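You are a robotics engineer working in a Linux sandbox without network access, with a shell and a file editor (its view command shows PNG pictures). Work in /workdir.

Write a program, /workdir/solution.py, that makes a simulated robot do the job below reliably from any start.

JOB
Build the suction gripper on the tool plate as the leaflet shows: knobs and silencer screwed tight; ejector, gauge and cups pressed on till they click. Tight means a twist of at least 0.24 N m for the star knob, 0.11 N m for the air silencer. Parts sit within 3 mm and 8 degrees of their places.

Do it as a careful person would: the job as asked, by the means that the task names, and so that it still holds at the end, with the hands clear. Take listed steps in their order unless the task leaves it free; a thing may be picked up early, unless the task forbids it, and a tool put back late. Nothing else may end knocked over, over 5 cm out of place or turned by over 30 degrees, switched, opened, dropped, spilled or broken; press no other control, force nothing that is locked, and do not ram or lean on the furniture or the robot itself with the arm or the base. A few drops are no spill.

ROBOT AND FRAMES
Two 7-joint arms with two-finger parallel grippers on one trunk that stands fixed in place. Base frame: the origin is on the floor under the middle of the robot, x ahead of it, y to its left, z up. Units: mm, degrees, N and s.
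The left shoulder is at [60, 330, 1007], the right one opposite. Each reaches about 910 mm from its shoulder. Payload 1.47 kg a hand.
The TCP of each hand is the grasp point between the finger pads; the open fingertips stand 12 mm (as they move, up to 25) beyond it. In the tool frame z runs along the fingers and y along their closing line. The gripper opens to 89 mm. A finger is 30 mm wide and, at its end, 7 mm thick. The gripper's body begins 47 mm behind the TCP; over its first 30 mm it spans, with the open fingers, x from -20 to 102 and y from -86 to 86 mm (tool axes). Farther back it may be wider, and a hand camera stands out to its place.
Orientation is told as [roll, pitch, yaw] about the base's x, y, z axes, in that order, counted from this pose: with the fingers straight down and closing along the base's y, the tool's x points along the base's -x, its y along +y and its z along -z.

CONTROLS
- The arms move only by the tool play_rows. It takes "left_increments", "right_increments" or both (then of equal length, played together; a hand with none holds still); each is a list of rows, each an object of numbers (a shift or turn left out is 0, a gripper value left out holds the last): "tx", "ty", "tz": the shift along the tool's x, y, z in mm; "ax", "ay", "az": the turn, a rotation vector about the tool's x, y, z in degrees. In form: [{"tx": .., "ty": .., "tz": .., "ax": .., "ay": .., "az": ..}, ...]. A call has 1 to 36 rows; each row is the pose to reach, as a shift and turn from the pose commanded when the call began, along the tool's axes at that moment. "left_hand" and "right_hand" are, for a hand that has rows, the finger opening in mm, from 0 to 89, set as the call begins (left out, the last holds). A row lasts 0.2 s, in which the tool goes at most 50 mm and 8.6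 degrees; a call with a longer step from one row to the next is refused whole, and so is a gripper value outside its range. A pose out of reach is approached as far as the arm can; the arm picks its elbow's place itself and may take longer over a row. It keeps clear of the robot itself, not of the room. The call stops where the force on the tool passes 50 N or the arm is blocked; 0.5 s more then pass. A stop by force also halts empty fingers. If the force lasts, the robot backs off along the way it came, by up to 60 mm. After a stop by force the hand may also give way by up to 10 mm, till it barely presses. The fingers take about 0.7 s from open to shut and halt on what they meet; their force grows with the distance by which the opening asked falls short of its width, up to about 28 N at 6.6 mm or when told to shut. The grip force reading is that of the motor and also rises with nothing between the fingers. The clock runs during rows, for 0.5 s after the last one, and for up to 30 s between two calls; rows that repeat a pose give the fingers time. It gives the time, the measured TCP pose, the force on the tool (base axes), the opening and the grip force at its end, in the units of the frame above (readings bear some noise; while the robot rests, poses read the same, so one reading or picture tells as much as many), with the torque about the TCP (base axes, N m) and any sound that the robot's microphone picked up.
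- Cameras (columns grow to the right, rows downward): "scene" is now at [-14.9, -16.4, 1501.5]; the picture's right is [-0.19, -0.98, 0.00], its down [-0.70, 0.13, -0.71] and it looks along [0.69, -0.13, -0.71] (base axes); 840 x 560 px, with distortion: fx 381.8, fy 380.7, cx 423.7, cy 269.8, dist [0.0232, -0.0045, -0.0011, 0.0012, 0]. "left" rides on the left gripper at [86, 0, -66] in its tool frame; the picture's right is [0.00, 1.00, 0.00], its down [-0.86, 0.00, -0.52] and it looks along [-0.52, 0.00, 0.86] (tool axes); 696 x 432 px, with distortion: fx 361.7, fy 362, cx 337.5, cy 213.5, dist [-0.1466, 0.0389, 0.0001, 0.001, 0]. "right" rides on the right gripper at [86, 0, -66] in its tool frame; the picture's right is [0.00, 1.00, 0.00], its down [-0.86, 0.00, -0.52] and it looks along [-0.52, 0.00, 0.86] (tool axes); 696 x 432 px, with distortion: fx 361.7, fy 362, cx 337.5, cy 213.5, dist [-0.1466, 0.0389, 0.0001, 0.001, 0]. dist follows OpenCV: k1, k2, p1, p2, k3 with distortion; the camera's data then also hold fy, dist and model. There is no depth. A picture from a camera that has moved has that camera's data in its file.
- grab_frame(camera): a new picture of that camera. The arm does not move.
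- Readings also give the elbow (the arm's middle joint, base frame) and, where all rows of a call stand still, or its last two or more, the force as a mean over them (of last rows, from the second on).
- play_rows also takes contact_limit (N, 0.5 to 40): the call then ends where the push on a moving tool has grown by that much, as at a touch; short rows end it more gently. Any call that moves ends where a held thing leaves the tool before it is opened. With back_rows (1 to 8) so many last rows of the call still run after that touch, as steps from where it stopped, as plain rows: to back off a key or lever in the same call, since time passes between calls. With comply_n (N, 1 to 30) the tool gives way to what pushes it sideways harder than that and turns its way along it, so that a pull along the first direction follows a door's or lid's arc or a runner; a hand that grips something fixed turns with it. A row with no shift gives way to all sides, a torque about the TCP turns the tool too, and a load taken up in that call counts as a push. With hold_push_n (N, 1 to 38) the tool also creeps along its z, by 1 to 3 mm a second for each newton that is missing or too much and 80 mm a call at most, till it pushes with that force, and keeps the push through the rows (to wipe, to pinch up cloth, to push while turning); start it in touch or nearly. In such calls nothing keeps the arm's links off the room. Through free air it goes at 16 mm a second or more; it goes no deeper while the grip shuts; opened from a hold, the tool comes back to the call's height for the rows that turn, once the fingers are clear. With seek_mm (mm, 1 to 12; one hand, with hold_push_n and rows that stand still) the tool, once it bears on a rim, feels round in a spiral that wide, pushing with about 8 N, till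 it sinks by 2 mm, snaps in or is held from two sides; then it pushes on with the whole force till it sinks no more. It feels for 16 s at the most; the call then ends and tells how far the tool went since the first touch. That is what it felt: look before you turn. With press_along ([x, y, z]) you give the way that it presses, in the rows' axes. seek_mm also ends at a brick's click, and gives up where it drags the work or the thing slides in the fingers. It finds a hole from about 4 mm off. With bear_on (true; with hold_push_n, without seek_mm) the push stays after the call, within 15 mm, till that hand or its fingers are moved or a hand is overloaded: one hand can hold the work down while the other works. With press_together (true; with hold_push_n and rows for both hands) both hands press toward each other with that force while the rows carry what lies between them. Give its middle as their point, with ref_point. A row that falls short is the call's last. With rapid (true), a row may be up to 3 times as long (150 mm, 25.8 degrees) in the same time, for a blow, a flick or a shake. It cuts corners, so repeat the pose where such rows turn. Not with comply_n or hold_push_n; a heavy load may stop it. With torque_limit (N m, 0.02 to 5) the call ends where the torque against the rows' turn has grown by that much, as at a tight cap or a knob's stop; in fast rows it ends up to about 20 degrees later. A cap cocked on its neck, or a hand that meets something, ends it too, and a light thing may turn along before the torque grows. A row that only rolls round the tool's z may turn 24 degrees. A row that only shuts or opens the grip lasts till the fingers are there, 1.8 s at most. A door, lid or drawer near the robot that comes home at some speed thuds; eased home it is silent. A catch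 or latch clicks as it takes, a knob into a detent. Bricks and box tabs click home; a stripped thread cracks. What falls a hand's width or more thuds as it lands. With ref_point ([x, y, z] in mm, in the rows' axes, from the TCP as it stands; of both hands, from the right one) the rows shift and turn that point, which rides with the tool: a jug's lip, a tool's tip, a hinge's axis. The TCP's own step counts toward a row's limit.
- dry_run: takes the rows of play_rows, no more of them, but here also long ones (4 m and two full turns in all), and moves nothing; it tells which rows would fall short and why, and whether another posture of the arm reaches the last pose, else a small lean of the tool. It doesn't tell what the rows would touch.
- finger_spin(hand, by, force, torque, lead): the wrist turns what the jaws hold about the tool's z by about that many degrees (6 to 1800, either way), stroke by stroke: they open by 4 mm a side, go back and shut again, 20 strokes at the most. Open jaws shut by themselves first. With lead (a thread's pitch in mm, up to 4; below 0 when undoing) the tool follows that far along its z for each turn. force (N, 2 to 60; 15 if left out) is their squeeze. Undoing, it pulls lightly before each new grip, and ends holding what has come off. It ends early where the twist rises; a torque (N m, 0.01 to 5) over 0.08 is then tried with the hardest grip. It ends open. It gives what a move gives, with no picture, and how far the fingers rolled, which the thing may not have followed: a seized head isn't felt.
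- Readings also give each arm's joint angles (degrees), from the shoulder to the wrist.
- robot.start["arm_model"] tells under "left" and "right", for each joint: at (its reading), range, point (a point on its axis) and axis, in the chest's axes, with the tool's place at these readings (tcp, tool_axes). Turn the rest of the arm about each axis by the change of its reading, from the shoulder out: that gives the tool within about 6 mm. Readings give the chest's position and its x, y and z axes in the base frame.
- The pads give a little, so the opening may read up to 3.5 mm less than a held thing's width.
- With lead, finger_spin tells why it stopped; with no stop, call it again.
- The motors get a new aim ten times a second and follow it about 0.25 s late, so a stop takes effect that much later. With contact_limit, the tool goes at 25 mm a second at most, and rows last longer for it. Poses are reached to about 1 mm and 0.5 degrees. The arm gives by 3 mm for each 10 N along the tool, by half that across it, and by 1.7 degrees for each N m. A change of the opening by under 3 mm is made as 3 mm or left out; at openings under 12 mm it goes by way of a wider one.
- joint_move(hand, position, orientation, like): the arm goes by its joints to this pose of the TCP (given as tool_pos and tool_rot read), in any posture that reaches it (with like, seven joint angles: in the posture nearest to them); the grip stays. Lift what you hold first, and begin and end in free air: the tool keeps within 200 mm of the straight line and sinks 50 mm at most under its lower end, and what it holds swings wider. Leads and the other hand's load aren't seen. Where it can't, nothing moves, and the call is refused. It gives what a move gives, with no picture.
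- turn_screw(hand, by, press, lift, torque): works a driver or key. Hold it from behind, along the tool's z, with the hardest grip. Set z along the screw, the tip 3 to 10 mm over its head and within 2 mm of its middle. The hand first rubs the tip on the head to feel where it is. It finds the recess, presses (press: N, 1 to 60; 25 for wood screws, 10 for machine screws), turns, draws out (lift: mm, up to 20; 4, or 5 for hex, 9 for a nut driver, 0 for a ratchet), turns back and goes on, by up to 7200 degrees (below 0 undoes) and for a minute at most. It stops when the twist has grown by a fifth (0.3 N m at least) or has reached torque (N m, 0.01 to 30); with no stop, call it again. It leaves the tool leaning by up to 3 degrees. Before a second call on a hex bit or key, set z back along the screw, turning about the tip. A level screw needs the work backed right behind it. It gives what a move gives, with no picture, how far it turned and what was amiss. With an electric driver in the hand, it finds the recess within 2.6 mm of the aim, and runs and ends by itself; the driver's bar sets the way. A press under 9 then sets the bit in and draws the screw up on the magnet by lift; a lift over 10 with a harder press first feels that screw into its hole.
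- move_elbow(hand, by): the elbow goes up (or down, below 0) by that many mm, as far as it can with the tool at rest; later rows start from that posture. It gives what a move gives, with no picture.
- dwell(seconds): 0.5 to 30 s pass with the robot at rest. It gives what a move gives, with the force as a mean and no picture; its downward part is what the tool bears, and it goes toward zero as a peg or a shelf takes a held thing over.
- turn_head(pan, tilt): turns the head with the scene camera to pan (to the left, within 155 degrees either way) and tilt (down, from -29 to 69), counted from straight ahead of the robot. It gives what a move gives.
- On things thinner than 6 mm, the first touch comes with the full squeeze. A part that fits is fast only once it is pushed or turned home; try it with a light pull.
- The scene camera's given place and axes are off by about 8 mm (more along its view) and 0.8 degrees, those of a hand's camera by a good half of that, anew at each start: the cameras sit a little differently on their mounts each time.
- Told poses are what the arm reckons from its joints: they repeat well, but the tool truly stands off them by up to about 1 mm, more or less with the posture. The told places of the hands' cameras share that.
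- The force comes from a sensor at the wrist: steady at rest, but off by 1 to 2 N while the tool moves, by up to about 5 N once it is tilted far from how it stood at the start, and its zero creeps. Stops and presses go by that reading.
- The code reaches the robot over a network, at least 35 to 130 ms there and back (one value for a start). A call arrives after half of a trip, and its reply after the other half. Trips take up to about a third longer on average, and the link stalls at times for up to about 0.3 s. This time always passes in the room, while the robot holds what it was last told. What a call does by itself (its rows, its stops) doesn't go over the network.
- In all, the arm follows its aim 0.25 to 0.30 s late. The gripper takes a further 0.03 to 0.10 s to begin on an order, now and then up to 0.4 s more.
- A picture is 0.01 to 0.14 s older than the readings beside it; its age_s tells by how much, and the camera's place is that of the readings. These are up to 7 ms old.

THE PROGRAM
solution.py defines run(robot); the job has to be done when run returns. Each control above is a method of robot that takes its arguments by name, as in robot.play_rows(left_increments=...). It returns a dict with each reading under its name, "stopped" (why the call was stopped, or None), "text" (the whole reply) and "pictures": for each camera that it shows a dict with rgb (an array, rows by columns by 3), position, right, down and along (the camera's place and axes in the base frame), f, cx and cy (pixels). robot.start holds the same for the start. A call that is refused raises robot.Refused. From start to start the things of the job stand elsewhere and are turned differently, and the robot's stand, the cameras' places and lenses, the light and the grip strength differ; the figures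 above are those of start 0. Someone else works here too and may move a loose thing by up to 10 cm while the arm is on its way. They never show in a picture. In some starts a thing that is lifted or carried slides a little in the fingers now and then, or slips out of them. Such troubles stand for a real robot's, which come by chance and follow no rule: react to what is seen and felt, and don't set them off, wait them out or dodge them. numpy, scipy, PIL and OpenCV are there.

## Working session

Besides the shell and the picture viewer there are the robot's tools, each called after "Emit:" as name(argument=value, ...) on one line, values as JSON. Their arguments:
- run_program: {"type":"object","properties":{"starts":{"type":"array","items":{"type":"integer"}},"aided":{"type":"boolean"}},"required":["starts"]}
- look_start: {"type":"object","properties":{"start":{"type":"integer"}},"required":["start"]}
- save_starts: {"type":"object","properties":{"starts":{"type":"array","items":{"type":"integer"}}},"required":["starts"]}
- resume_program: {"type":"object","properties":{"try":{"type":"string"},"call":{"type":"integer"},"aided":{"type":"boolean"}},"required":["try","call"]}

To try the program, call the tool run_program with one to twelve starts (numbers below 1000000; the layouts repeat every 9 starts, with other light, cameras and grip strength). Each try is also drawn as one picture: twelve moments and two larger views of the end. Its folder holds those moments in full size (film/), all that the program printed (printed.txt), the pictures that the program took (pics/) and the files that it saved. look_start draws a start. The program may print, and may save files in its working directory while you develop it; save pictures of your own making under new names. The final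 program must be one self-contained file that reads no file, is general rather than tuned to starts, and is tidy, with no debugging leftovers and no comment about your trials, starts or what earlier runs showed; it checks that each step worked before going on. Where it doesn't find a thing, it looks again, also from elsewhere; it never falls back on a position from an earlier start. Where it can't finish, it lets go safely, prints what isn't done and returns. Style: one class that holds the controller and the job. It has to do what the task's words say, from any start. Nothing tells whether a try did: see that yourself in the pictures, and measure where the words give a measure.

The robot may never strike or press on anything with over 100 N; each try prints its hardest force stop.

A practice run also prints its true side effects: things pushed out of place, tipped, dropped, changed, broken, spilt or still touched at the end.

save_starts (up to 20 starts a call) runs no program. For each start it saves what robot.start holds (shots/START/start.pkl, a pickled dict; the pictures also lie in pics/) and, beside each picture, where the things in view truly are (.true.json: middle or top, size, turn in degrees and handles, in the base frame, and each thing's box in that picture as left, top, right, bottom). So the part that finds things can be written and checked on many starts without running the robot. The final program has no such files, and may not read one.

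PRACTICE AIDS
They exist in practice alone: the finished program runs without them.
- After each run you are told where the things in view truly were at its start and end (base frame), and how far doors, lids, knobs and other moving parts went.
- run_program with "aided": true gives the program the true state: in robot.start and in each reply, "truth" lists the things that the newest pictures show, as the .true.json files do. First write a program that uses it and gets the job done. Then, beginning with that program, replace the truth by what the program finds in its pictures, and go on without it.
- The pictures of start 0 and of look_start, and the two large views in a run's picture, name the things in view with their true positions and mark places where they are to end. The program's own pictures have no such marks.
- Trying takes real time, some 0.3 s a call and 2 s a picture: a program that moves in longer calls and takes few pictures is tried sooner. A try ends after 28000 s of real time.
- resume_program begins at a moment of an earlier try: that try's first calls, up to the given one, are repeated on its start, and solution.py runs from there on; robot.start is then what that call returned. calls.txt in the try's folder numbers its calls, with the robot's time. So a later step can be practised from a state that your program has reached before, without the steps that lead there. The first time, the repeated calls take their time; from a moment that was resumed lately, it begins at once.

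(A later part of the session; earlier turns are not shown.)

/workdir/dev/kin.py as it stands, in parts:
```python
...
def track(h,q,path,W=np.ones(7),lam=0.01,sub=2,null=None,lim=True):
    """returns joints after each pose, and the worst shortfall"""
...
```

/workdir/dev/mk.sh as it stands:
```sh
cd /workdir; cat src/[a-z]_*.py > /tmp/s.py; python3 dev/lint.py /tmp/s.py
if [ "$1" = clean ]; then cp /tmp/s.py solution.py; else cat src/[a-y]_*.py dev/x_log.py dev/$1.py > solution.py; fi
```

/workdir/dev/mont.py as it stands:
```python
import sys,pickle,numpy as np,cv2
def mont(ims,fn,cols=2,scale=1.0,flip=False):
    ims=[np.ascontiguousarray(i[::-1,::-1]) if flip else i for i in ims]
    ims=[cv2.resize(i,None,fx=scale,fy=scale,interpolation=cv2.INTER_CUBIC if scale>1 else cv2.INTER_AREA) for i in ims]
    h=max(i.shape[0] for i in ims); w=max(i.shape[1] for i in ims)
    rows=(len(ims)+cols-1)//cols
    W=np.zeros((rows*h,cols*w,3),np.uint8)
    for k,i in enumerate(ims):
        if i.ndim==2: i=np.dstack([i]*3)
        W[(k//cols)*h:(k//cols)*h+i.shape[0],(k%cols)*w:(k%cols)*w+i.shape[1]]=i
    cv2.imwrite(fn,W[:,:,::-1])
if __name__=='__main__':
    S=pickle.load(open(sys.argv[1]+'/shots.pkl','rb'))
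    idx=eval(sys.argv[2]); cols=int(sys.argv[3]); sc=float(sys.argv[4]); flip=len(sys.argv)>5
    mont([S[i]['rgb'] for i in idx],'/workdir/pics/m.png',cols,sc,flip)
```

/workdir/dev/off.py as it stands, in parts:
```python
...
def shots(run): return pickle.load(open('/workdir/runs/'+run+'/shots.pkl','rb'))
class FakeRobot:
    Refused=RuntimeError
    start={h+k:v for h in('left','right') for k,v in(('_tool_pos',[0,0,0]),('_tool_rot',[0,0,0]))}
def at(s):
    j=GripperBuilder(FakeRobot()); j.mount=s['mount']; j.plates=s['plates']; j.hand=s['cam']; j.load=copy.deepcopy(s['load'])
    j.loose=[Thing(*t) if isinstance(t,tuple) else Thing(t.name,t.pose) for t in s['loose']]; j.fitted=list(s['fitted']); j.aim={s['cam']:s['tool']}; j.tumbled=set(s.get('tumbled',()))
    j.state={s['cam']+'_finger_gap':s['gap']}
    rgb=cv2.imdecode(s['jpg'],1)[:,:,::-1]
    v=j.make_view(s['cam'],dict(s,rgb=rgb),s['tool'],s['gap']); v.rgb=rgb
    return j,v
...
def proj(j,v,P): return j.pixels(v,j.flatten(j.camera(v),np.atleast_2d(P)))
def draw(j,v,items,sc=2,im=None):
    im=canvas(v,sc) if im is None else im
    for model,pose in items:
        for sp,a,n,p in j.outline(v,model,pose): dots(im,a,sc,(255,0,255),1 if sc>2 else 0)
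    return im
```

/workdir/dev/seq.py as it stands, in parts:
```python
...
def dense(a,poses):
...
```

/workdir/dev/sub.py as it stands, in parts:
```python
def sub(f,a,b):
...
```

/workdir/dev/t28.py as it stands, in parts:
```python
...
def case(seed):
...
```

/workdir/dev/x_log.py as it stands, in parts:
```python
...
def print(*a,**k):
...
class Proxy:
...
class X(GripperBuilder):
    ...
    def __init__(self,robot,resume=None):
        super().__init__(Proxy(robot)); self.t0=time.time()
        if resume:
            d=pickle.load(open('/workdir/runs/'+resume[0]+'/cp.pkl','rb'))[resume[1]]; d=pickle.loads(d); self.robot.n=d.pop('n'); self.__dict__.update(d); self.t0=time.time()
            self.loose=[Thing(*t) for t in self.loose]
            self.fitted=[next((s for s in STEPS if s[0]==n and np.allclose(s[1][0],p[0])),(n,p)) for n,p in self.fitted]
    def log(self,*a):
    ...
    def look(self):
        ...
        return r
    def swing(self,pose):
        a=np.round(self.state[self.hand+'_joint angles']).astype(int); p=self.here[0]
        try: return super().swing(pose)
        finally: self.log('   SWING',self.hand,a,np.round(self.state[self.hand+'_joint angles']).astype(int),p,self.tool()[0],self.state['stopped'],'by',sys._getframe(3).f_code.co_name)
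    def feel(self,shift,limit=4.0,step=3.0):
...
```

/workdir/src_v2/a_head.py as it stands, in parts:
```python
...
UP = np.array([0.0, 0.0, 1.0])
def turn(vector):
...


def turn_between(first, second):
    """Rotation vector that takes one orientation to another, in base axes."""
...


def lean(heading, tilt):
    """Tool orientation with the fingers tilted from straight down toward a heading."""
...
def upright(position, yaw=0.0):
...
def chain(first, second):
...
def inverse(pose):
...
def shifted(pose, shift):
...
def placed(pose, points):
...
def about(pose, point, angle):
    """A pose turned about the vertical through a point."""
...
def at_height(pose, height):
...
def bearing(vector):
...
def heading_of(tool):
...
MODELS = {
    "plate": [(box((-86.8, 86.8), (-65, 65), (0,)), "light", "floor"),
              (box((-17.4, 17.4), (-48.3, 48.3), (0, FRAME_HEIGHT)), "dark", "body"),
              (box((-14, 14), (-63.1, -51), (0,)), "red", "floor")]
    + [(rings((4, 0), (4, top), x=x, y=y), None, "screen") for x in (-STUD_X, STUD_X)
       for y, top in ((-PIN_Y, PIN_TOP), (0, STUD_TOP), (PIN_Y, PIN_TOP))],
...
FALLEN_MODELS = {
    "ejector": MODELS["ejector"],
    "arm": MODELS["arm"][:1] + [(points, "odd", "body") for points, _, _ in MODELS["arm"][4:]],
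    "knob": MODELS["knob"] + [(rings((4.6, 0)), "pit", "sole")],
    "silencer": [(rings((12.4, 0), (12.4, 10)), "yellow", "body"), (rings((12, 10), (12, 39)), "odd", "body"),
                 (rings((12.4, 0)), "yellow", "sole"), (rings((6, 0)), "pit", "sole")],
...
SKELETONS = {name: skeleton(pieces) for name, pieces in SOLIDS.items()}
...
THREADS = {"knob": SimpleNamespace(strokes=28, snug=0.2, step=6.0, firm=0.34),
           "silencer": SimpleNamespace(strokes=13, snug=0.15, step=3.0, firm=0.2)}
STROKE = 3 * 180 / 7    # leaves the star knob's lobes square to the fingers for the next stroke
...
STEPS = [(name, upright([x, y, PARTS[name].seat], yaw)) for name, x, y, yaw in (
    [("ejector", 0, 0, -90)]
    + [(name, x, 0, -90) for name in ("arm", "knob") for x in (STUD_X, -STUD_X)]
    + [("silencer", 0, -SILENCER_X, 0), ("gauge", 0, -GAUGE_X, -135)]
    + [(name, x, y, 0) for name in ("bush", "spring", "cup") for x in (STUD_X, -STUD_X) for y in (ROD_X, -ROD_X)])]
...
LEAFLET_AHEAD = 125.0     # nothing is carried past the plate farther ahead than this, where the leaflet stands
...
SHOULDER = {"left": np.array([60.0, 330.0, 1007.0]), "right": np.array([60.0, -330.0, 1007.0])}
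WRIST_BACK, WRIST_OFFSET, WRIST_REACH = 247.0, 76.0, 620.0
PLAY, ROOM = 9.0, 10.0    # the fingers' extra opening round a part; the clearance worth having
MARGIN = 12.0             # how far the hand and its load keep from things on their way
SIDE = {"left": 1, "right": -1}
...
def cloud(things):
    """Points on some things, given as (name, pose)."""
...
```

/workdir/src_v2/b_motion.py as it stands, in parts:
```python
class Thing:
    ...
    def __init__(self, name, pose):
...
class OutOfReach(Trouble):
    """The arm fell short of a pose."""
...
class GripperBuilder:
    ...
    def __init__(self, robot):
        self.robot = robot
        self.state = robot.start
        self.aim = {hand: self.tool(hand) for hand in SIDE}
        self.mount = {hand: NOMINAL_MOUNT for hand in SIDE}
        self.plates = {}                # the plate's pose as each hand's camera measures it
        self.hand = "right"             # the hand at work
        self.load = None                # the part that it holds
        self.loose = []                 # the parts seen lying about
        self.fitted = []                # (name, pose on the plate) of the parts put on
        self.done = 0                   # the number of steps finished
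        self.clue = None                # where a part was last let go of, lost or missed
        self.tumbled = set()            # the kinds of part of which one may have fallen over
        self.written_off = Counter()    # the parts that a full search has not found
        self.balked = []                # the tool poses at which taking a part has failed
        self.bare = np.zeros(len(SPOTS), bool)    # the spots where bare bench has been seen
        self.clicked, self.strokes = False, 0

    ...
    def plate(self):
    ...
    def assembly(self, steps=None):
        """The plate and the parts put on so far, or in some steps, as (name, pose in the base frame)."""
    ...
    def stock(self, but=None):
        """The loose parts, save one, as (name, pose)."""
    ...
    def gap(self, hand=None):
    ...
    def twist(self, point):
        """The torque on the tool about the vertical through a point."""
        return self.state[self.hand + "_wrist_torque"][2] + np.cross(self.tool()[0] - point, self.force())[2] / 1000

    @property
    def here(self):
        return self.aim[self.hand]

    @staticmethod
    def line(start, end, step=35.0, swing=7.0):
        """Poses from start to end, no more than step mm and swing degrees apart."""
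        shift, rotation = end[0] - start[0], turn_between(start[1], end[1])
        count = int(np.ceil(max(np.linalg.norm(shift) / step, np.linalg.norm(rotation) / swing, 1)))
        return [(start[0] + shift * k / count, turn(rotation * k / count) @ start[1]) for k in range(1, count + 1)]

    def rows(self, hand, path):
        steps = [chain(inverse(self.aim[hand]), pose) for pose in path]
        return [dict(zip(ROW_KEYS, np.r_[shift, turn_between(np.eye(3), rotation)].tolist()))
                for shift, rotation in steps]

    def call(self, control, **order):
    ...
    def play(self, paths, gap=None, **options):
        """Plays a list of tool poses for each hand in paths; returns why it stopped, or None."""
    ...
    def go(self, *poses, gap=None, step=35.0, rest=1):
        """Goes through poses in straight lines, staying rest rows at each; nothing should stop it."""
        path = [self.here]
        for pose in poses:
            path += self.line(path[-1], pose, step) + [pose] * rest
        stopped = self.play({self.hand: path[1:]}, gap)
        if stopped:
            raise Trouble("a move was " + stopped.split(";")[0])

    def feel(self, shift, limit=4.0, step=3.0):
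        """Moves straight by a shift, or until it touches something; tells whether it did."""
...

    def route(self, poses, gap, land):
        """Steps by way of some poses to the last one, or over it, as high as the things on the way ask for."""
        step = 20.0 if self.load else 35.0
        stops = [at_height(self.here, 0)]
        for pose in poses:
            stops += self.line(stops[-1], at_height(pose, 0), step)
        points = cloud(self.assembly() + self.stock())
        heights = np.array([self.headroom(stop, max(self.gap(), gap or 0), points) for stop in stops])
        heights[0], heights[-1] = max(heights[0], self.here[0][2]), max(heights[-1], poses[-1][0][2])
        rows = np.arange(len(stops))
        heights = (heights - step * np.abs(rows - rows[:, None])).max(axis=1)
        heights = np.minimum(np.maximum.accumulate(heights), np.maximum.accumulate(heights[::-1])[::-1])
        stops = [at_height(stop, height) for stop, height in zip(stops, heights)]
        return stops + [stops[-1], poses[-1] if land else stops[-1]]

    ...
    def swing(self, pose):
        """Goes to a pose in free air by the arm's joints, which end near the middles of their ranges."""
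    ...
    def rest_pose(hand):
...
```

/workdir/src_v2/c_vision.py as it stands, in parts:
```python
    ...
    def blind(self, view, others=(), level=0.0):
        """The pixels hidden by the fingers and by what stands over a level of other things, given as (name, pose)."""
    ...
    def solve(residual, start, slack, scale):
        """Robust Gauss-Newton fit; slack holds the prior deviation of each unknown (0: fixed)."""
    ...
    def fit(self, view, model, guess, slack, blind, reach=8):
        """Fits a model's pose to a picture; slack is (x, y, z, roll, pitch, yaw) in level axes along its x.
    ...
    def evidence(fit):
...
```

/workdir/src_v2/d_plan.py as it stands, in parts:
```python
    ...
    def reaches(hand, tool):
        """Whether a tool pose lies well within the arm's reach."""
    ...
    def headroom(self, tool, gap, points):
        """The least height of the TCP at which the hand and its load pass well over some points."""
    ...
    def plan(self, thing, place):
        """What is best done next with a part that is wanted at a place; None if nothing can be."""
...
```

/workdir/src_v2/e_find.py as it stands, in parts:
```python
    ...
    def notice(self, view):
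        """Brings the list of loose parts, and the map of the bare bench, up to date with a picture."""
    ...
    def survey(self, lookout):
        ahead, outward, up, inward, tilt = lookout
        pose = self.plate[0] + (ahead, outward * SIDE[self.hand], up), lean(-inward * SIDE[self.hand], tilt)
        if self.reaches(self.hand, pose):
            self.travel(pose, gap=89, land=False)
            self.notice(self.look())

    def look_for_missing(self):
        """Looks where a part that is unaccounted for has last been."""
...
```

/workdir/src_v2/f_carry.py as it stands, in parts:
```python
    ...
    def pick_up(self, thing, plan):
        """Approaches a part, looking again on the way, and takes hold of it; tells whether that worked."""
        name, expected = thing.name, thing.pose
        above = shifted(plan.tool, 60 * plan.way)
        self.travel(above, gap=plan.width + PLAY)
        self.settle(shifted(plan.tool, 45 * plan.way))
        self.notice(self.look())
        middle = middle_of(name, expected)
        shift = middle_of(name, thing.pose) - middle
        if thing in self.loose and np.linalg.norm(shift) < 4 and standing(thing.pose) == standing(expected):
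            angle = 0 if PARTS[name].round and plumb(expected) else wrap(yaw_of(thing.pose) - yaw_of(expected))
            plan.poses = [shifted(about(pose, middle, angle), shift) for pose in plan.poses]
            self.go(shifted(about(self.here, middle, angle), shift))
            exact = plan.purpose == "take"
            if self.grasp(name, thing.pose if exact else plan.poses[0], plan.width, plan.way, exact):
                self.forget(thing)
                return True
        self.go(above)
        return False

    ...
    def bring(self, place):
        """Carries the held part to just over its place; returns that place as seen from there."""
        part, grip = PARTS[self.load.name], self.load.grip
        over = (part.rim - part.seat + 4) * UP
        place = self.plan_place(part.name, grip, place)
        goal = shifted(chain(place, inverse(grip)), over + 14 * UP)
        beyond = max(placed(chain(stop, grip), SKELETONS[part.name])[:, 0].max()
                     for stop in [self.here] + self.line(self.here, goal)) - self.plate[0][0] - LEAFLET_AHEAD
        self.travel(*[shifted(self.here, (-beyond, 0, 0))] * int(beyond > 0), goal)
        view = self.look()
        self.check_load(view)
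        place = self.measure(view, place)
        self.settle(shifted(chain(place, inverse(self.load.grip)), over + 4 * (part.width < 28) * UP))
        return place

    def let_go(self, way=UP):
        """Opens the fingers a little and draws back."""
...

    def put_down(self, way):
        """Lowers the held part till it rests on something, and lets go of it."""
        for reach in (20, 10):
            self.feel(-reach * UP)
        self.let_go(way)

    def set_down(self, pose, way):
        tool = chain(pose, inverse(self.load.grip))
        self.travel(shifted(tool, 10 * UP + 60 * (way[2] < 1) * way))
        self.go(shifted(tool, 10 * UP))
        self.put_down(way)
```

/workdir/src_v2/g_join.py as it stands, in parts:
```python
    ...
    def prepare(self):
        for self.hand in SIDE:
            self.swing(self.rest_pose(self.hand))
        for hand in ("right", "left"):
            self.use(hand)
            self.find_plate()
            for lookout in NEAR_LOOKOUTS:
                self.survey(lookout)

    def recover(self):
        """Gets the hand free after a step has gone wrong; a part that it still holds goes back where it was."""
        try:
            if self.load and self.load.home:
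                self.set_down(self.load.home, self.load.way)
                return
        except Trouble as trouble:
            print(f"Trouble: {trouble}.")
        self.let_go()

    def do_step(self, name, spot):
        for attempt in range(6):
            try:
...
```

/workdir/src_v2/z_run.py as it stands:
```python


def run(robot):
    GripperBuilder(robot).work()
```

```bash
cd /workdir; python3 - <<'E'
import sys; sys.path.insert(0,'dev')
from sub import sub
s=open('src/b_motion.py').read()
a=s.index('    def route(self'); b=s.index('    @staticmethod\n    def rest_pose')
new='''    # ---------------------------------------------------------------- travelling

    def kinematics(self, angles):
        """The tool's pose at some joint angles, and how it moves with each joint (m and rad for a rad)."""
        arm, pose, joints = self.arms[self.hand], upright(self.state["chest position"]), []
        for point, axis, rotation in zip(arm.point, arm.axis, turn(arm.axis * (angles - arm.at)[:, None])):
            joints.append((placed(pose, point), pose[1] @ axis))
            pose = chain(pose, (point - rotation @ point, rotation))
        tool, (points, axes) = chain(pose, (arm.tcp, arm.tool_axes.T)), np.swapaxes(joints, 0, 1)
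        return tool, np.c_[np.cross(axes, tool[0] - points) / 1000, axes].T

    def postures(self, path):
        """The joint angles with which the arm would follow some poses, up to where it would fall short."""
        angles = np.array(self.state[self.hand + "_joint angles"], float)
        tool, slopes = self.kinematics(angles)
        for pose in path:
            for _ in range(12):
                error = np.r_[(pose[0] - tool[0]) / 1000, np.radians(turn_between(tool[1], pose[1]))]
                if np.linalg.norm(error) < 0.002:
                    break
                step = np.degrees(slopes.T @ np.linalg.solve(slopes @ slopes.T + 1e-4 * np.eye(6), error))
                angles = np.clip(angles + step / max(np.abs(step).max() / 17, 1), *self.arms[self.hand].range.T)
                tool, slopes = self.kinematics(angles)
            else:
                return
            yield angles

    def strain(self, route, sequel):
        """How far a route and the moves after it would wind up the arm, and how fast its joints would turn."""
        path = self.through(route[-1], sequel)
        postures = np.array(list(self.postures(route + path)))
        if len(postures) < len(route + path):
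            return np.inf
        wound = postures[len(route) - 1:] / JOINT_EASE
        wound[:, 5] = np.minimum(wound[:, 5], 0)
        haste = max(np.abs(np.diff(postures, axis=0)).max() - 25, 0) / 20
        return (wound ** 2).sum(axis=1).max() + haste ** 2 + len(route) / 100

    def detours(self, pose):
        """The ways to turn the hand on the spot; each leads past the straight wrist on another side."""
        outward = bearing(pose[0] - SHOULDER[self.hand])
        turns = [[], [(heading_of(pose), 10)]] + [[(outward + aside, 48), (outward + aside, 10)] for aside in (50, -50, 0)]
        detours = [[(pose[0], lean(heading, tilt)) for heading, tilt in each] for each in turns]
        return [detour for detour in detours if all(self.reaches(self.hand, each) for each in detour)]

    def route(self, poses, gap, points):
        """Steps by way of some poses to over the last one, as high as some points on the way ask for."""
        step = 20.0 if self.load else 35.0
        stops = self.through(at_height(self.here, 0), [at_height(pose, 0) for pose in [self.here] + poses], step)
        for index, stop in enumerate(stops[1:-1] if self.load else [], 1):
            front = placed(chain(stop, self.load.grip), SKELETONS[self.load.name])[:, 0].max()
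            stops[index] = shifted(stop, (min(self.plate[0][0] + LEAFLET_AHEAD - front, 0), 0, 0))
        heights = np.array([self.headroom(stop, gap, points) for stop in stops])
        heights[0], heights[-1] = max(heights[0], self.here[0][2]), max(heights[-1], poses[-1][0][2])
        rows = np.arange(len(stops))
        heights = (heights - step * np.abs(rows - rows[:, None])).max(axis=1)
        heights = np.minimum(np.maximum.accumulate(heights), np.maximum.accumulate(heights[::-1])[::-1])
        return [at_height(stop, height) for stop, height in zip(stops, heights)]

    def feasible(self, path):
        """Whether the arm can follow some poses from its present posture."""
        rows = self.rows(self.hand, path[::-1][::1 + len(path) // 37][::-1])
        return "fall short" not in self.call("dry_run", **{self.hand + "_increments": rows})["text"]

    def easiest_route(self, goal, gap, sequel):
        """The route to over a pose that strains the arm least, or little enough, as (strain, route)."""
        points, options = cloud(self.assembly() + self.stock()), []
        for first, last in sorted(product(self.detours(self.here), self.detours(goal)), key=lambda pair: sum(map(len, pair))):
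            route = self.route(first + last[::-1] + [goal], gap, points)
            strain = self.strain(route, sequel)
            if strain >= EASY:
                options.append((strain, route))
            elif self.feasible(route + sequel):
                return strain, route
        options = sorted(options, key=lambda option: option[0])[:5]
        return next((option for option in options if self.feasible(option[1] + sequel)), (np.inf, None))

    def travel(self, goal, gap=None, land=True, sequel=()):
        """Goes to a pose, or as near over it as is safe, so that the arm can go on through some more poses."""
        wish = goal, max(self.gap(), gap or 0), [goal] * land + list(sequel)
        strain, route = self.easiest_route(*wish)
        if strain > STRAINED and not self.load:
            self.unwind()
            strain, route = self.easiest_route(*wish)
        if route is None:
            raise OutOfReach("no route was found")
        if (gap or 0) > self.gap() + 3 and route[0][0][2] > self.here[0][2] + 5:
            self.go(route[0])
        self.go(route[0], *route, route[-1], *[goal if land else route[-1]] * 2, gap=gap,
                step=30 if self.load else 50, rest=0)

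    def unwind(self):
        """Draws the empty hand up and back into free air, and from there to rest."""
        position, high = self.here[0], self.bench + 260
        square = about(self.here, position, bearing(position - SHOULDER[self.hand]) - heading_of(self.here))
        for pose in (shifted(self.here, 50 * UP), at_height(square, max(position[2] + 50, high - 80)),
                     (np.r_[min(position[0], 600), position[1], high], square[1])):
            with suppress(OutOfReach):
                self.go(pose, step=25)
        if self.here[0][2] < high - 80:
            raise OutOfReach("the arm can't get clear")
        self.swing_to_rest()

    def swing_to_rest(self):
        """Goes to rest by the arm's joints, which end near the middles of their ranges."""
        position, rotation = self.rest_pose(self.hand)
        angles = Rotation.from_matrix(rotation @ np.diag([-1.0, 1.0, -1.0])).as_euler("xyz", degrees=True)
        self.state = self.call("joint_move", hand=self.hand, position=position.tolist(), orientation=angles.tolist(),
                               like=[0, 0, 0, 125, 0, 25, 0])
        self.aim[self.hand] = self.tool()

'''
open('src/b_motion.py','w').write(s[:a]+new+s[b:])
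sub('b_motion.py','''    def rows(self, hand''','''    def through(self, start, poses, step=35.0, rest=0):
        """Poses from a start through some others in straight lines, with rest repeats of each of those."""
        return [each for first, second in zip([start, *poses], poses)
                for each in self.line(first, second, step) + [second] * rest]

    def rows(self, hand''')
sub('b_motion.py','''        path = [self.here]
        for pose in poses:
            path += self.line(path[-1], pose, step) + [pose] * rest
        stopped = self.play({self.hand: path[1:]}, gap)
''','''        stopped = self.play({self.hand: self.through(self.here, poses, step, rest)}, gap)
''')
sub('a_head.py','''        self.mount = {hand: NOMINAL''','''        self.arms = {hand: SimpleNamespace(**{key: np.array(value) for key, value in arm.items()})
                     for hand, arm in robot.start["arm_model"].items()}
        self.mount = {hand: NOMINAL''')
sub('a_head.py','''PLAY, ROOM = 9.0''','''JOINT_EASE = np.array([120, np.inf, 120, np.inf, 110, 30, 150])    # the angle at which a joint adds 1 to the strain
EASY, STRAINED = 2.0, 5.0
PLAY, ROOM = 9.0''')
sub('z_run.py','def run','def run')
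sub('g_join.py','self.swing(self.rest_pose(self.hand))','self.swing_to_rest()')
sub('g_join.py','''        try:
            if self.load and self.load.home:
                self.set_down(self.load.home, self.load.way)
                return
        except Trouble as trouble:
            print(f"Trouble: {trouble}.")
        self.let_go()
''','''        if self.load and self.load.home:
            try:
                self.set_down(self.load.home, self.load.way)
            except Trouble as trouble:
                print(f"Trouble: {trouble}.")
                self.put_down(UP, self.here[0][2] - self.bench if self.load else 0)
        else:
            self.let_go()
''')
sub('f_carry.py','''    def put_down(self, way):
        """Lowers the held part till it rests on something, and lets go of it."""
        for reach in (20, 10):
            self.feel(-reach * UP)
''','''    def put_down(self, way, depth=20.0):
        """Lowers the held part till it rests on something, and lets go of it."""
        for reach in (depth, 10) if self.load else ():
            self.feel(-reach * UP, limit=5)
''')
sub('f_carry.py','''        goal = shifted(chain(place, inverse(grip)), over + 14 * UP)
        beyond = max(placed(chain(stop, grip), SKELETONS[part.name])[:, 0].max()
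                     for stop in [self.here] + self.line(self.here, goal)) - self.plate[0][0] - LEAFLET_AHEAD
        self.travel(*[shifted(self.here, (-beyond, 0, 0))] * int(beyond > 0), goal)
''','''        tool = chain(place, inverse(grip))
        self.travel(shifted(tool, over + 14 * UP), sequel=[tool] + [about(tool, place[0], -STROKE)] * (part.name in THREADS))
''')
sub('f_carry.py','''        self.travel(above, gap=plan.width + PLAY)''','''        grip = chain(inverse(plan.poses[0]), plan.tool)
        self.travel(above, gap=plan.width + PLAY, sequel=[chain(pose, grip) for pose in plan.poses])''')
sub('f_carry.py','''        self.travel(shifted(tool, 10 * UP + 60 * (way[2] < 1) * way))''','''        self.travel(shifted(tool, 10 * UP + 60 * (way[2] < 1) * way), sequel=[tool])''')
sub('e_find.py','''        if self.reaches(self.hand, pose):
            self.travel(pose, gap=89, land=False)
            self.notice(self.look())
''','''        if self.reaches(self.hand, pose):
            with suppress(OutOfReach):
                self.travel(pose, gap=89, land=False)
                self.notice(self.look())
''')
sub('dev/x_log.py','''    def swing(self,pose):
        a=np.round(self.state[self.hand+'_joint angles']).astype(int); p=self.here[0]
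        try: return super().swing(pose)
''','''    def easiest_route(self,goal,gap,sequel):
        t=time.process_time(); self.nst=0; n=self.robot.n; r=super().easiest_route(goal,gap,sequel)
        self.pred=list(self.postures(r[1]+self.through(r[1][-1],sequel[:1]*(sequel[:1] and sequel[0] is goal or 0))))[-1] if r[1] else None
        if self.nst>1 or r[0]>2 or self.robot.n>n+1: self.log('   route: tried',self.nst,'dry',self.robot.n-n,'strain %.1f'%r[0],'%.1fs'%(time.process_time()-t),np.round(self.state[self.hand+'_joint angles']).astype(int),'->',None if self.pred is None else self.pred.round().astype(int),'L'*bool(self.load))
        return r
    def strain(self,*a): self.nst+=1; return super().strain(*a)
    def travel(self,*a,**k):
        super().travel(*a,**k); q=np.array(self.state[self.hand+'_joint angles'])
        if np.abs(q-self.pred).max()>30: self.log('   MISPREDICTED',self.pred.round().astype(int),q.round().astype(int))
    def swing_to_rest(self):
        a=np.round(self.state[self.hand+'_joint angles']).astype(int); p=self.here[0]
        try: return super().swing_to_rest()
''')
sub('dev/x_log.py','''        super().__init__(Proxy(robot)); self.t0''','''        if resume: robot.start.setdefault('arm_model',{})
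        super().__init__(Proxy(robot)); self.t0''')
sub('dev/off.py',"""for k,v in(('_tool_pos',[0,0,0]),('_tool_rot',[0,0,0]))}""","""for k,v in(('_tool_pos',[0,0,0]),('_tool_rot',[0,0,0]))}
    start['arm_model']=pickle.load(open('/workdir/shots/0/start.pkl','rb'))['arm_model']""")
E
sh dev/mk.sh full; grep -n "travel(" src/*
```

```text
undefined JOINT_EASE in strain
undefined EASY in easiest_route
undefined STRAINED in travel
unused globals ['PIN_TOP', '_', 'lobe', 'skeleton']
no attr arms 467
no attr swing 1650
no attr arms 484
long 155 for piece in ((rings((r, EJECTOR_TOP), (r, top), x
long 180 (rings((9.9, 0)), "yellow", "sole"), (rings((4.6, 
long 299 for wide, thick, front, back in ((15, 7, 0, 18), (
long 504 turns = [[], [(heading_of(pose), 10)]] + [[(outwar
long 530 for first, last in sorted(product(self.detours(sel
long 639 return np.linalg.norm(flat) < 1.3 and np.all(np.ab
long 988 return float(min(np.max([low[0] - x, x - high[0], 
long 1019 free = np.all([placed(pose, corners)[..., 2].min(a
src/b_motion.py:240:    def travel(self, goal, gap=None, land=True, sequel=()):
src/b_motion.py:280:            self.travel(self.rest_pose(self.hand))
src/e_find.py:65:        self.travel(tool, gap=89, land=False)
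src/e_find.py:72:            self.travel(pose, gap=89, land=False)
src/f_carry.py:35:            self.travel(shifted(plan.tool, 60 * plan.way + 25 * UP), gap=89, land=False)
src/f_carry.py:65:        self.travel(above, gap=plan.width + PLAY)
src/f_carry.py:126:        self.travel(*[shifted(self.here, (-beyond, 0, 0))] * int(beyond > 0), goal)
src/f_carry.py:148:        self.travel(shifted(tool, 10 * UP + 60 * (way[2] < 1) * way))
src/g_join.py:117:        self.travel(shifted(chain(pose, inverse(grip)), 45 * UP), gap=part.width + PLAY + 4)
src/g_join.py:152:                self.travel((rod[0] + offset + 55 * UP, rotation), gap=30)Traceback (most recent call last):
  File "<stdin>", line 130, in <module>
  File "/workdir/dev/sub.py", line 3, in sub
    s=open(f).read(); assert s.count(a)==1,(f,a,s.count(a)); open(f,'w').write(s.replace(a,b))
                             ^^^^^^^^^^^^^
AssertionError: ('/workdir/src/a_head.py', '        self.mount = {hand: NOMINAL', 0)
```

```bash
cd /workdir; python3 - <<'E'
import sys; sys.path.insert(0,'dev')
from sub import sub
sub('b_motion.py','''        self.mount = {hand: NOMINAL''','''        self.arms = {hand: SimpleNamespace(**{key: np.array(value) for key, value in arm.items()})
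                     for hand, arm in robot.start["arm_model"].items()}
        self.mount = {hand: NOMINAL''')
sub('a_head.py','''PLAY, ROOM = 9.0''','''JOINT_EASE = np.array([120, np.inf, 120, np.inf, 110, 30, 150])    # the angle at which a joint adds 1 to the strain
EASY, STRAINED = 2.0, 5.0
PLAY, ROOM = 9.0''')
sub('g_join.py','self.swing(self.rest_pose(self.hand))','self.swing_to_rest()')
sub('g_join.py','''        try:
            if self.load and self.load.home:
                self.set_down(self.load.home, self.load.way)
                return
        except Trouble as trouble:
            print(f"Trouble: {trouble}.")
        self.let_go()
''','''        if self.load and self.load.home:
            try:
                self.set_down(self.load.home, self.load.way)
            except Trouble as trouble:
                print(f"Trouble: {trouble}.")
                self.put_down(UP, self.here[0][2] - self.bench)
        else:
            self.let_go()
''')
sub('f_carry.py','''    def put_down(self, way):
        """Lowers the held part till it rests on something, and lets go of it."""
        for reach in (20, 10):
            self.feel(-reach * UP)
''','''    def put_down(self, way, depth=20.0):
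        """Lowers the held part till it rests on something, and lets go of it."""
        for reach in (depth, 10) if self.load else ():
            self.feel(-reach * UP, limit=5)
''')
sub('f_carry.py','''        goal = shifted(chain(place, inverse(grip)), over + 14 * UP)
        beyond = max(placed(chain(stop, grip), SKELETONS[part.name])[:, 0].max()
                     for stop in [self.here] + self.line(self.here, goal)) - self.plate[0][0] - LEAFLET_AHEAD
        self.travel(*[shifted(self.here, (-beyond, 0, 0))] * int(beyond > 0), goal)
''','''        tool = chain(place, inverse(grip))
        stroke = [about(tool, place[0], -STROKE)] if part.name in THREADS else []
        self.travel(shifted(tool, over + 14 * UP), sequel=[tool] + stroke)
''')
sub('f_carry.py','''        self.travel(above, gap=plan.width + PLAY)''','''        grip = chain(inverse(plan.poses[0]), plan.tool)
        self.travel(above, gap=plan.width + PLAY, sequel=[chain(pose, grip) for pose in plan.poses])''')
sub('f_carry.py','''        self.travel(shifted(tool, 10 * UP + 60 * (way[2] < 1) * way))''','''        self.travel(shifted(tool, 10 * UP + 60 * (way[2] < 1) * way), sequel=[tool])''')
sub('e_find.py','''        if self.reaches(self.hand, pose):
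            self.travel(pose, gap=89, land=False)
            self.notice(self.look())
''','''        if self.reaches(self.hand, pose):
            with suppress(OutOfReach):
                self.travel(pose, gap=89, land=False)
                self.notice(self.look())
''')
sub('dev/x_log.py','''    def swing(self,pose):
        a=np.round(self.state[self.hand+'_joint angles']).astype(int); p=self.here[0]
        try: return super().swing(pose)
''','''    def easiest_route(self,goal,gap,sequel):
        t=time.process_time(); self.nst=0; n=self.robot.n; r=super().easiest_route(goal,gap,sequel)
        self.pred=([None]+list(self.postures(r[1]+self.through(r[1][-1],[g for g in sequel[:1] if g is goal]))))[-1] if r[1] else None
        if self.nst>1 or r[0]>2 or self.robot.n>n+1: self.log('   route: tried',self.nst,'dry',self.robot.n-n,'strain %.1f'%r[0],'%.1fs'%(time.process_time()-t),np.round(self.state[self.hand+'_joint angles']).astype(int),'->',None if self.pred is None else self.pred.round().astype(int),'L'*bool(self.load))
        return r
    def strain(self,*a): self.nst+=1; return super().strain(*a)
    def travel(self,*a,**k):
        super().travel(*a,**k); q=np.array(self.state[self.hand+'_joint angles'])
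        if self.pred is not None and np.abs(q-self.pred).max()>30: self.log('   MISPREDICTED',self.pred.round().astype(int),q.round().astype(int))
    def swing_to_rest(self):
        a=np.round(self.state[self.hand+'_joint angles']).astype(int); p=self.here[0]
        try: return super().swing_to_rest()
''')
sub('dev/x_log.py','''        super().__init__(Proxy(robot)); self.t0''','''        if resume: robot.start.setdefault('arm_model',{})
        super().__init__(Proxy(robot)); self.t0''')
sub('dev/off.py',"""for k,v in(('_tool_pos',[0,0,0]),('_tool_rot',[0,0,0]))}""","""for k,v in(('_tool_pos',[0,0,0]),('_tool_rot',[0,0,0]))}
    start['arm_model']=pickle.load(open('/workdir/shots/0/start.pkl','rb'))['arm_model']""")
E
sh dev/mk.sh full; cat > dev/t35.py <<'E'
from t28 import *
class Sim(GripperBuilder):
    def __init__(s):
        super().__init__(FakeRobot()); s.plates={h:upright([710,-20,785]) for h in SIDE}; s.fitted=STEPS[:7]; s.st=Counter()
        s.state={'chest position':[0,0,1007]}
        for s.hand in SIDE: s.swing_to_rest(); s.state[s.hand+'_finger_gap']=40
    def swing_to_rest(s):
        q=np.array([0,-14,0,137,0,26,0.]); s.state[s.hand+'_joint angles']=q; s.aim[s.hand]=fk(s.hand,q)[0]; s.st['swing']+=1
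    def unwind(s): s.swing_to_rest()
    def feasible(s,path): s.st['dry']+=1; return track(s.hand,s.state[s.hand+'_joint angles'],dense(s.here,path),sub=3,lam=.025)[1]
    def play(s,paths,gap=None,**k):
        out,ok=track(s.hand,s.state[s.hand+'_joint angles'],paths[s.hand],sub=3,lam=.025); s.state[s.hand+'_joint angles']=out[-1]; s.aim[s.hand]=paths[s.hand][-1]; s.st['rows']+=len(out)
        if not ok: raise OutOfReach('short')
    def strain(s,*a): s.st['cand']+=1; return super().strain(*a)
def f(k):
    j=Sim(); t=time.time(); txt=''
    for sd in range(k,k+150):
        j.hand,look,pick,place=case(sd); j.load=None; stage=0
        try:
            j.travel(look,gap=89,land=False); stage=1
            j.travel(shifted(pick,60*UP),sequel=[pick]); j.go(pick); stage=2
            j.load=SimpleNamespace(name='bush',grip=chain(inverse(pick),upright(pick[0]-20*UP)))
            j.travel(shifted(place,40*UP),sequel=[place]); j.go(place); j.go(shifted(place,50*UP))
        except OutOfReach as e:
            txt+='\n %s stage %d %s %s'%(sd,stage,e,j.state[j.hand+'_joint angles'].round()); j.swing_to_rest()
    return dict(j.st),'%.0fs'%(time.time()-t),txt
if __name__=='__main__':
  with Pool(2) as p:
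    for x in p.imap(f,(200,500)): print(*x,flush=True)
E
cd dev; OMP_NUM_THREADS=1 OPENBLAS_NUM_THREADS=1 python3 t35.py
```

```text
unused globals ['PIN_TOP', '_', 'lobe', 'skeleton']
long 155 for piece in ((rings((r, EJECTOR_TOP), (r, top), x
long 180 (rings((9.9, 0)), "yellow", "sole"), (rings((4.6, 
long 301 for wide, thick, front, back in ((15, 7, 0, 18), (
long 508 turns = [[], [(heading_of(pose), 10)]] + [[(outwar
long 534 for first, last in sorted(product(self.detours(sel
long 643 return np.linalg.norm(flat) < 1.3 and np.all(np.ab
long 992 return float(min(np.max([low[0] - x, x - high[0], 
long 1023 free = np.all([placed(pose, corners)[..., 2].min(a
{'swing': 6, 'cand': 1286, 'dry': 454, 'rows': 9013} 93s 
{'swing': 4, 'cand': 1314, 'dry': 453, 'rows': 8854} 89s 
```

```bash
cd /workdir; sed -n '/ 335 /,$p' runs/028_start2/log.txt | cut -c1-200 | head -50; cat dev/v.py
```

```text
 335   569    ! ['heard: thud'] [ 599.9  319.2 1000.8] by let_go recover
 342   580    SWING left [ -64   18   81  107  143  -42 -147] [ 15 -14 -14 140  -8  21   6] [ 560.7  319.5 1000.6] [ 560.2  319.7 1000.4] None by view_of
 344   582   notice #44 0.5s +knob[630 323] missing {}
 347   584   pick knob (631.8 322.8 740.6 y63 t0) left hd -1 tilt 35 room 47.6  #45
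 354   591   notice #46 0.5s -knob[632 323] missing {'knob': 1}
 355   593   PICK FAILED None 43.7
 359   596   notice #47 0.4s +knob[631 323] missing {}
 362   600   pick knob (630.6 323.1 740.6 y11 t0) left hd 24 tilt 35 room 38.9  #48
 369   607   notice #49 0.4s -knob[631 323] missing {'knob': 1}
 370   608   PICK FAILED None 43.7
 374   612   notice #50 0.5s +knob[630 323] missing {}
 377   616   pick knob (630.5 323.0 740.6 y11 t0) left hd -28 tilt 35 room 41.4  #51
 384   623   notice #52 0.5s -knob[630 323] missing {'knob': 1}
 385   624   PICK FAILED None 43.7
 389   629   notice #53 0.4s +knob[630 323] missing {}
 392   632   pick knob (630.4 322.8 740.6 y11 t0) left hd 50 tilt 35 room 52.4  #54
 399   640   notice #55 0.4s -knob[630 323] missing {'knob': 1}
 400   641   PICK FAILED None 44.1
 404   646   notice #56 0.4s +knob[630 323] missing {}
 407   650   pick knob (630.4 322.9 740.6 y11 t0) left hd -53 tilt 35 room 24.3  #57
 414   657   notice #58 0.5s -knob[630 323] missing {'knob': 1}
 415   659   PICK FAILED None 44.1
 419   664   notice #59 0.3s +knob[631 323] missing {}
 422   668   pick knob (630.6 322.9 740.6 y11 t0) left hd -79 tilt 35 room 31.6  #60
 427   673   notice #61 0.4s -knob[631 323] missing {'knob': 1}
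 428   675   PICK FAILED None 43.7
 432   681   notice #62 0.3s +knob[630 323] missing {}
 435   683   pick knob (630.3 322.9 740.6 y62 t0) left hd -2 tilt 35 room 48.2  #63
 442   690   notice #64 0.5s -knob[630 323] missing {'knob': 1}
 443   692   PICK FAILED None 43.7
 447   696   notice #65 0.4s +knob[630 323] missing {}
 450   699   pick knob (630.4 322.8 740.6 y11 t0) left hd -28 tilt 35 room 41.4  #66
 457   706   notice #67 0.4s -knob[630 323] missing {'knob': 1}
 458   707   PICK FAILED None 44.5
 462   712   notice #68 0.5s +knob[630 323] missing {}
 465   717   pick knob (630.2 322.9 740.6 y11 t0) left hd -105 tilt 35 room 36.6  #69
 472   724   notice #70 0.6s -knob[630 323] missing {'knob': 1}
 473   726   PICK FAILED None 43.7
 477   732   notice #71 0.4s +knob[630 323] missing {}
 480   736   pick knob (630.4 322.6 740.6 y11 t0) left hd 49 tilt 35 room 52.3  #72
 487   743   notice #73 0.4s -knob[630 323] missing {'knob': 1}
 488   745   PICK FAILED None 44.1
 492   749   notice #74 0.4s +knob[630 323] missing {}
 495   752   pick knob (630.3 322.7 740.6 y11 t0) left hd 24 tilt 35 room 39.0  #75
 502   760   notice #76 0.4s -knob[630 323] missing {'knob': 1}
 503   761   PICK FAILED None 43.7
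 507   765   notice #77 0.4s +knob[630 323] missing {}
 510   769   pick knob (630.4 322.8 740.6 y11 t0) left hd -54 tilt 35 room 24.5  #78
 514   773   notice #79 0.4s -knob[630 323] missing {'knob': 1}
 515   775   PICK FAILED None 44.5
"""python3 dev/v.py RUN 'idx list' cols scale [crop]"""
import sys,pickle,cv2,numpy as np; sys.path.insert(0,'/workdir/dev')
from mont import mont
S=pickle.load(open('/workdir/runs/'+sys.argv[1]+'/shots.pkl','rb'))
ims=[]
for i in eval(sys.argv[2]):
    im=cv2.imdecode(S[i]['jpg'],1)[:,:,::-1].copy()
    if len(sys.argv)>5: im=im[170:432,190:490].copy()
    im=(255*(im/255.)**0.75).astype(np.uint8)
    cv2.putText(im,str(i),(3,16),0,0.55,(255,0,255),2); ims.append(im)
mont(ims,'/workdir/pics/m.png',int(sys.argv[3]),float(sys.argv[4]))
```

```bash
cd /workdir; cat > dev/t36.py <<'E'
from off import *
S=shots('028_start2'); ims=[]
for i in (44,45,46,49):
    s=S[i]; j,v=at(s); print(i,[ (t['name'],t['centre'],t.get('tilt')) for t in s['truth'] if 'knob' in t['name']])
    g=upright([630.5,323,740.6],11); bl=j.blind(v); items=[]
    for nm,guess in (('up',g),('down',chain(g,(22*UP,turn([180,0,0]))))):
        fits=[j.fit(v,(MODELS if nm=='up' else FALLEN_MODELS)['knob'],chain(guess,upright([0,0,0],y)),(8,8,0,0,0,10),bl) for y in (0,13,26,39)]
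        b=max(fits,key=j.evidence); print('   ',nm,b.pose[0],'sup %.2f clos %.2f seen %d ev %.1f'%(b.support,b.closeness,b.seen,j.evidence(b)))
        im=draw(j,v,[((MODELS if nm=='up' else FALLEN_MODELS)['knob'],b.pose)],3); c=(proj(j,v,[630,323,750])[0]*3).astype(int)
        ims.append(cv2.getRectSubPix(im,(400,400),tuple(map(float,c))))
    print(j.tumbled)
mont(ims,'/workdir/pics/m.png',4,1)
E
cd dev; python3 t36.py
```

```text
44 [('star knob', [630.0, 323.0, 751.0], 180), ('star knob', [780.0, -20.0, 812.0], 0)]
    up [629.76 322.75 740.6 ] sup 0.90 clos 0.76 seen 58 ev 20.8
    down [630.66 322.78 762.6 ] sup 1.00 clos 0.92 seen 55 ev 28.6
set()
45 [('star knob', [630.0, 323.0, 751.0], 180), ('star knob', [780.0, -20.0, 812.0], 0)]
    up [631.83 322.78 740.6 ] sup 0.85 clos 0.55 seen 73 ev 10.9
    down [630.82 322.8  762.6 ] sup 0.99 clos 0.86 seen 72 ev 33.3
set()
46 [('star knob', [630.0, 323.0, 751.0], 180), ('star knob', [780.0, -20.0, 812.0], 0)]
    up [631.41 323.81 740.6 ] sup 0.39 clos 0.32 seen 110 ev -8.8
    down [630.39 322.97 762.6 ] sup 0.81 clos 0.77 seen 108 ev 39.6
set()
49 [('star knob', [630.0, 323.0, 751.0], 180), ('star knob', [780.0, -20.0, 812.0], 0)]
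    up [630.95 323.91 740.6 ] sup 0.39 clos 0.32 seen 111 ev -9.4
    down [630.42 322.66 762.6 ] sup 0.80 clos 0.75 seen 109 ev 38.3
set()
```

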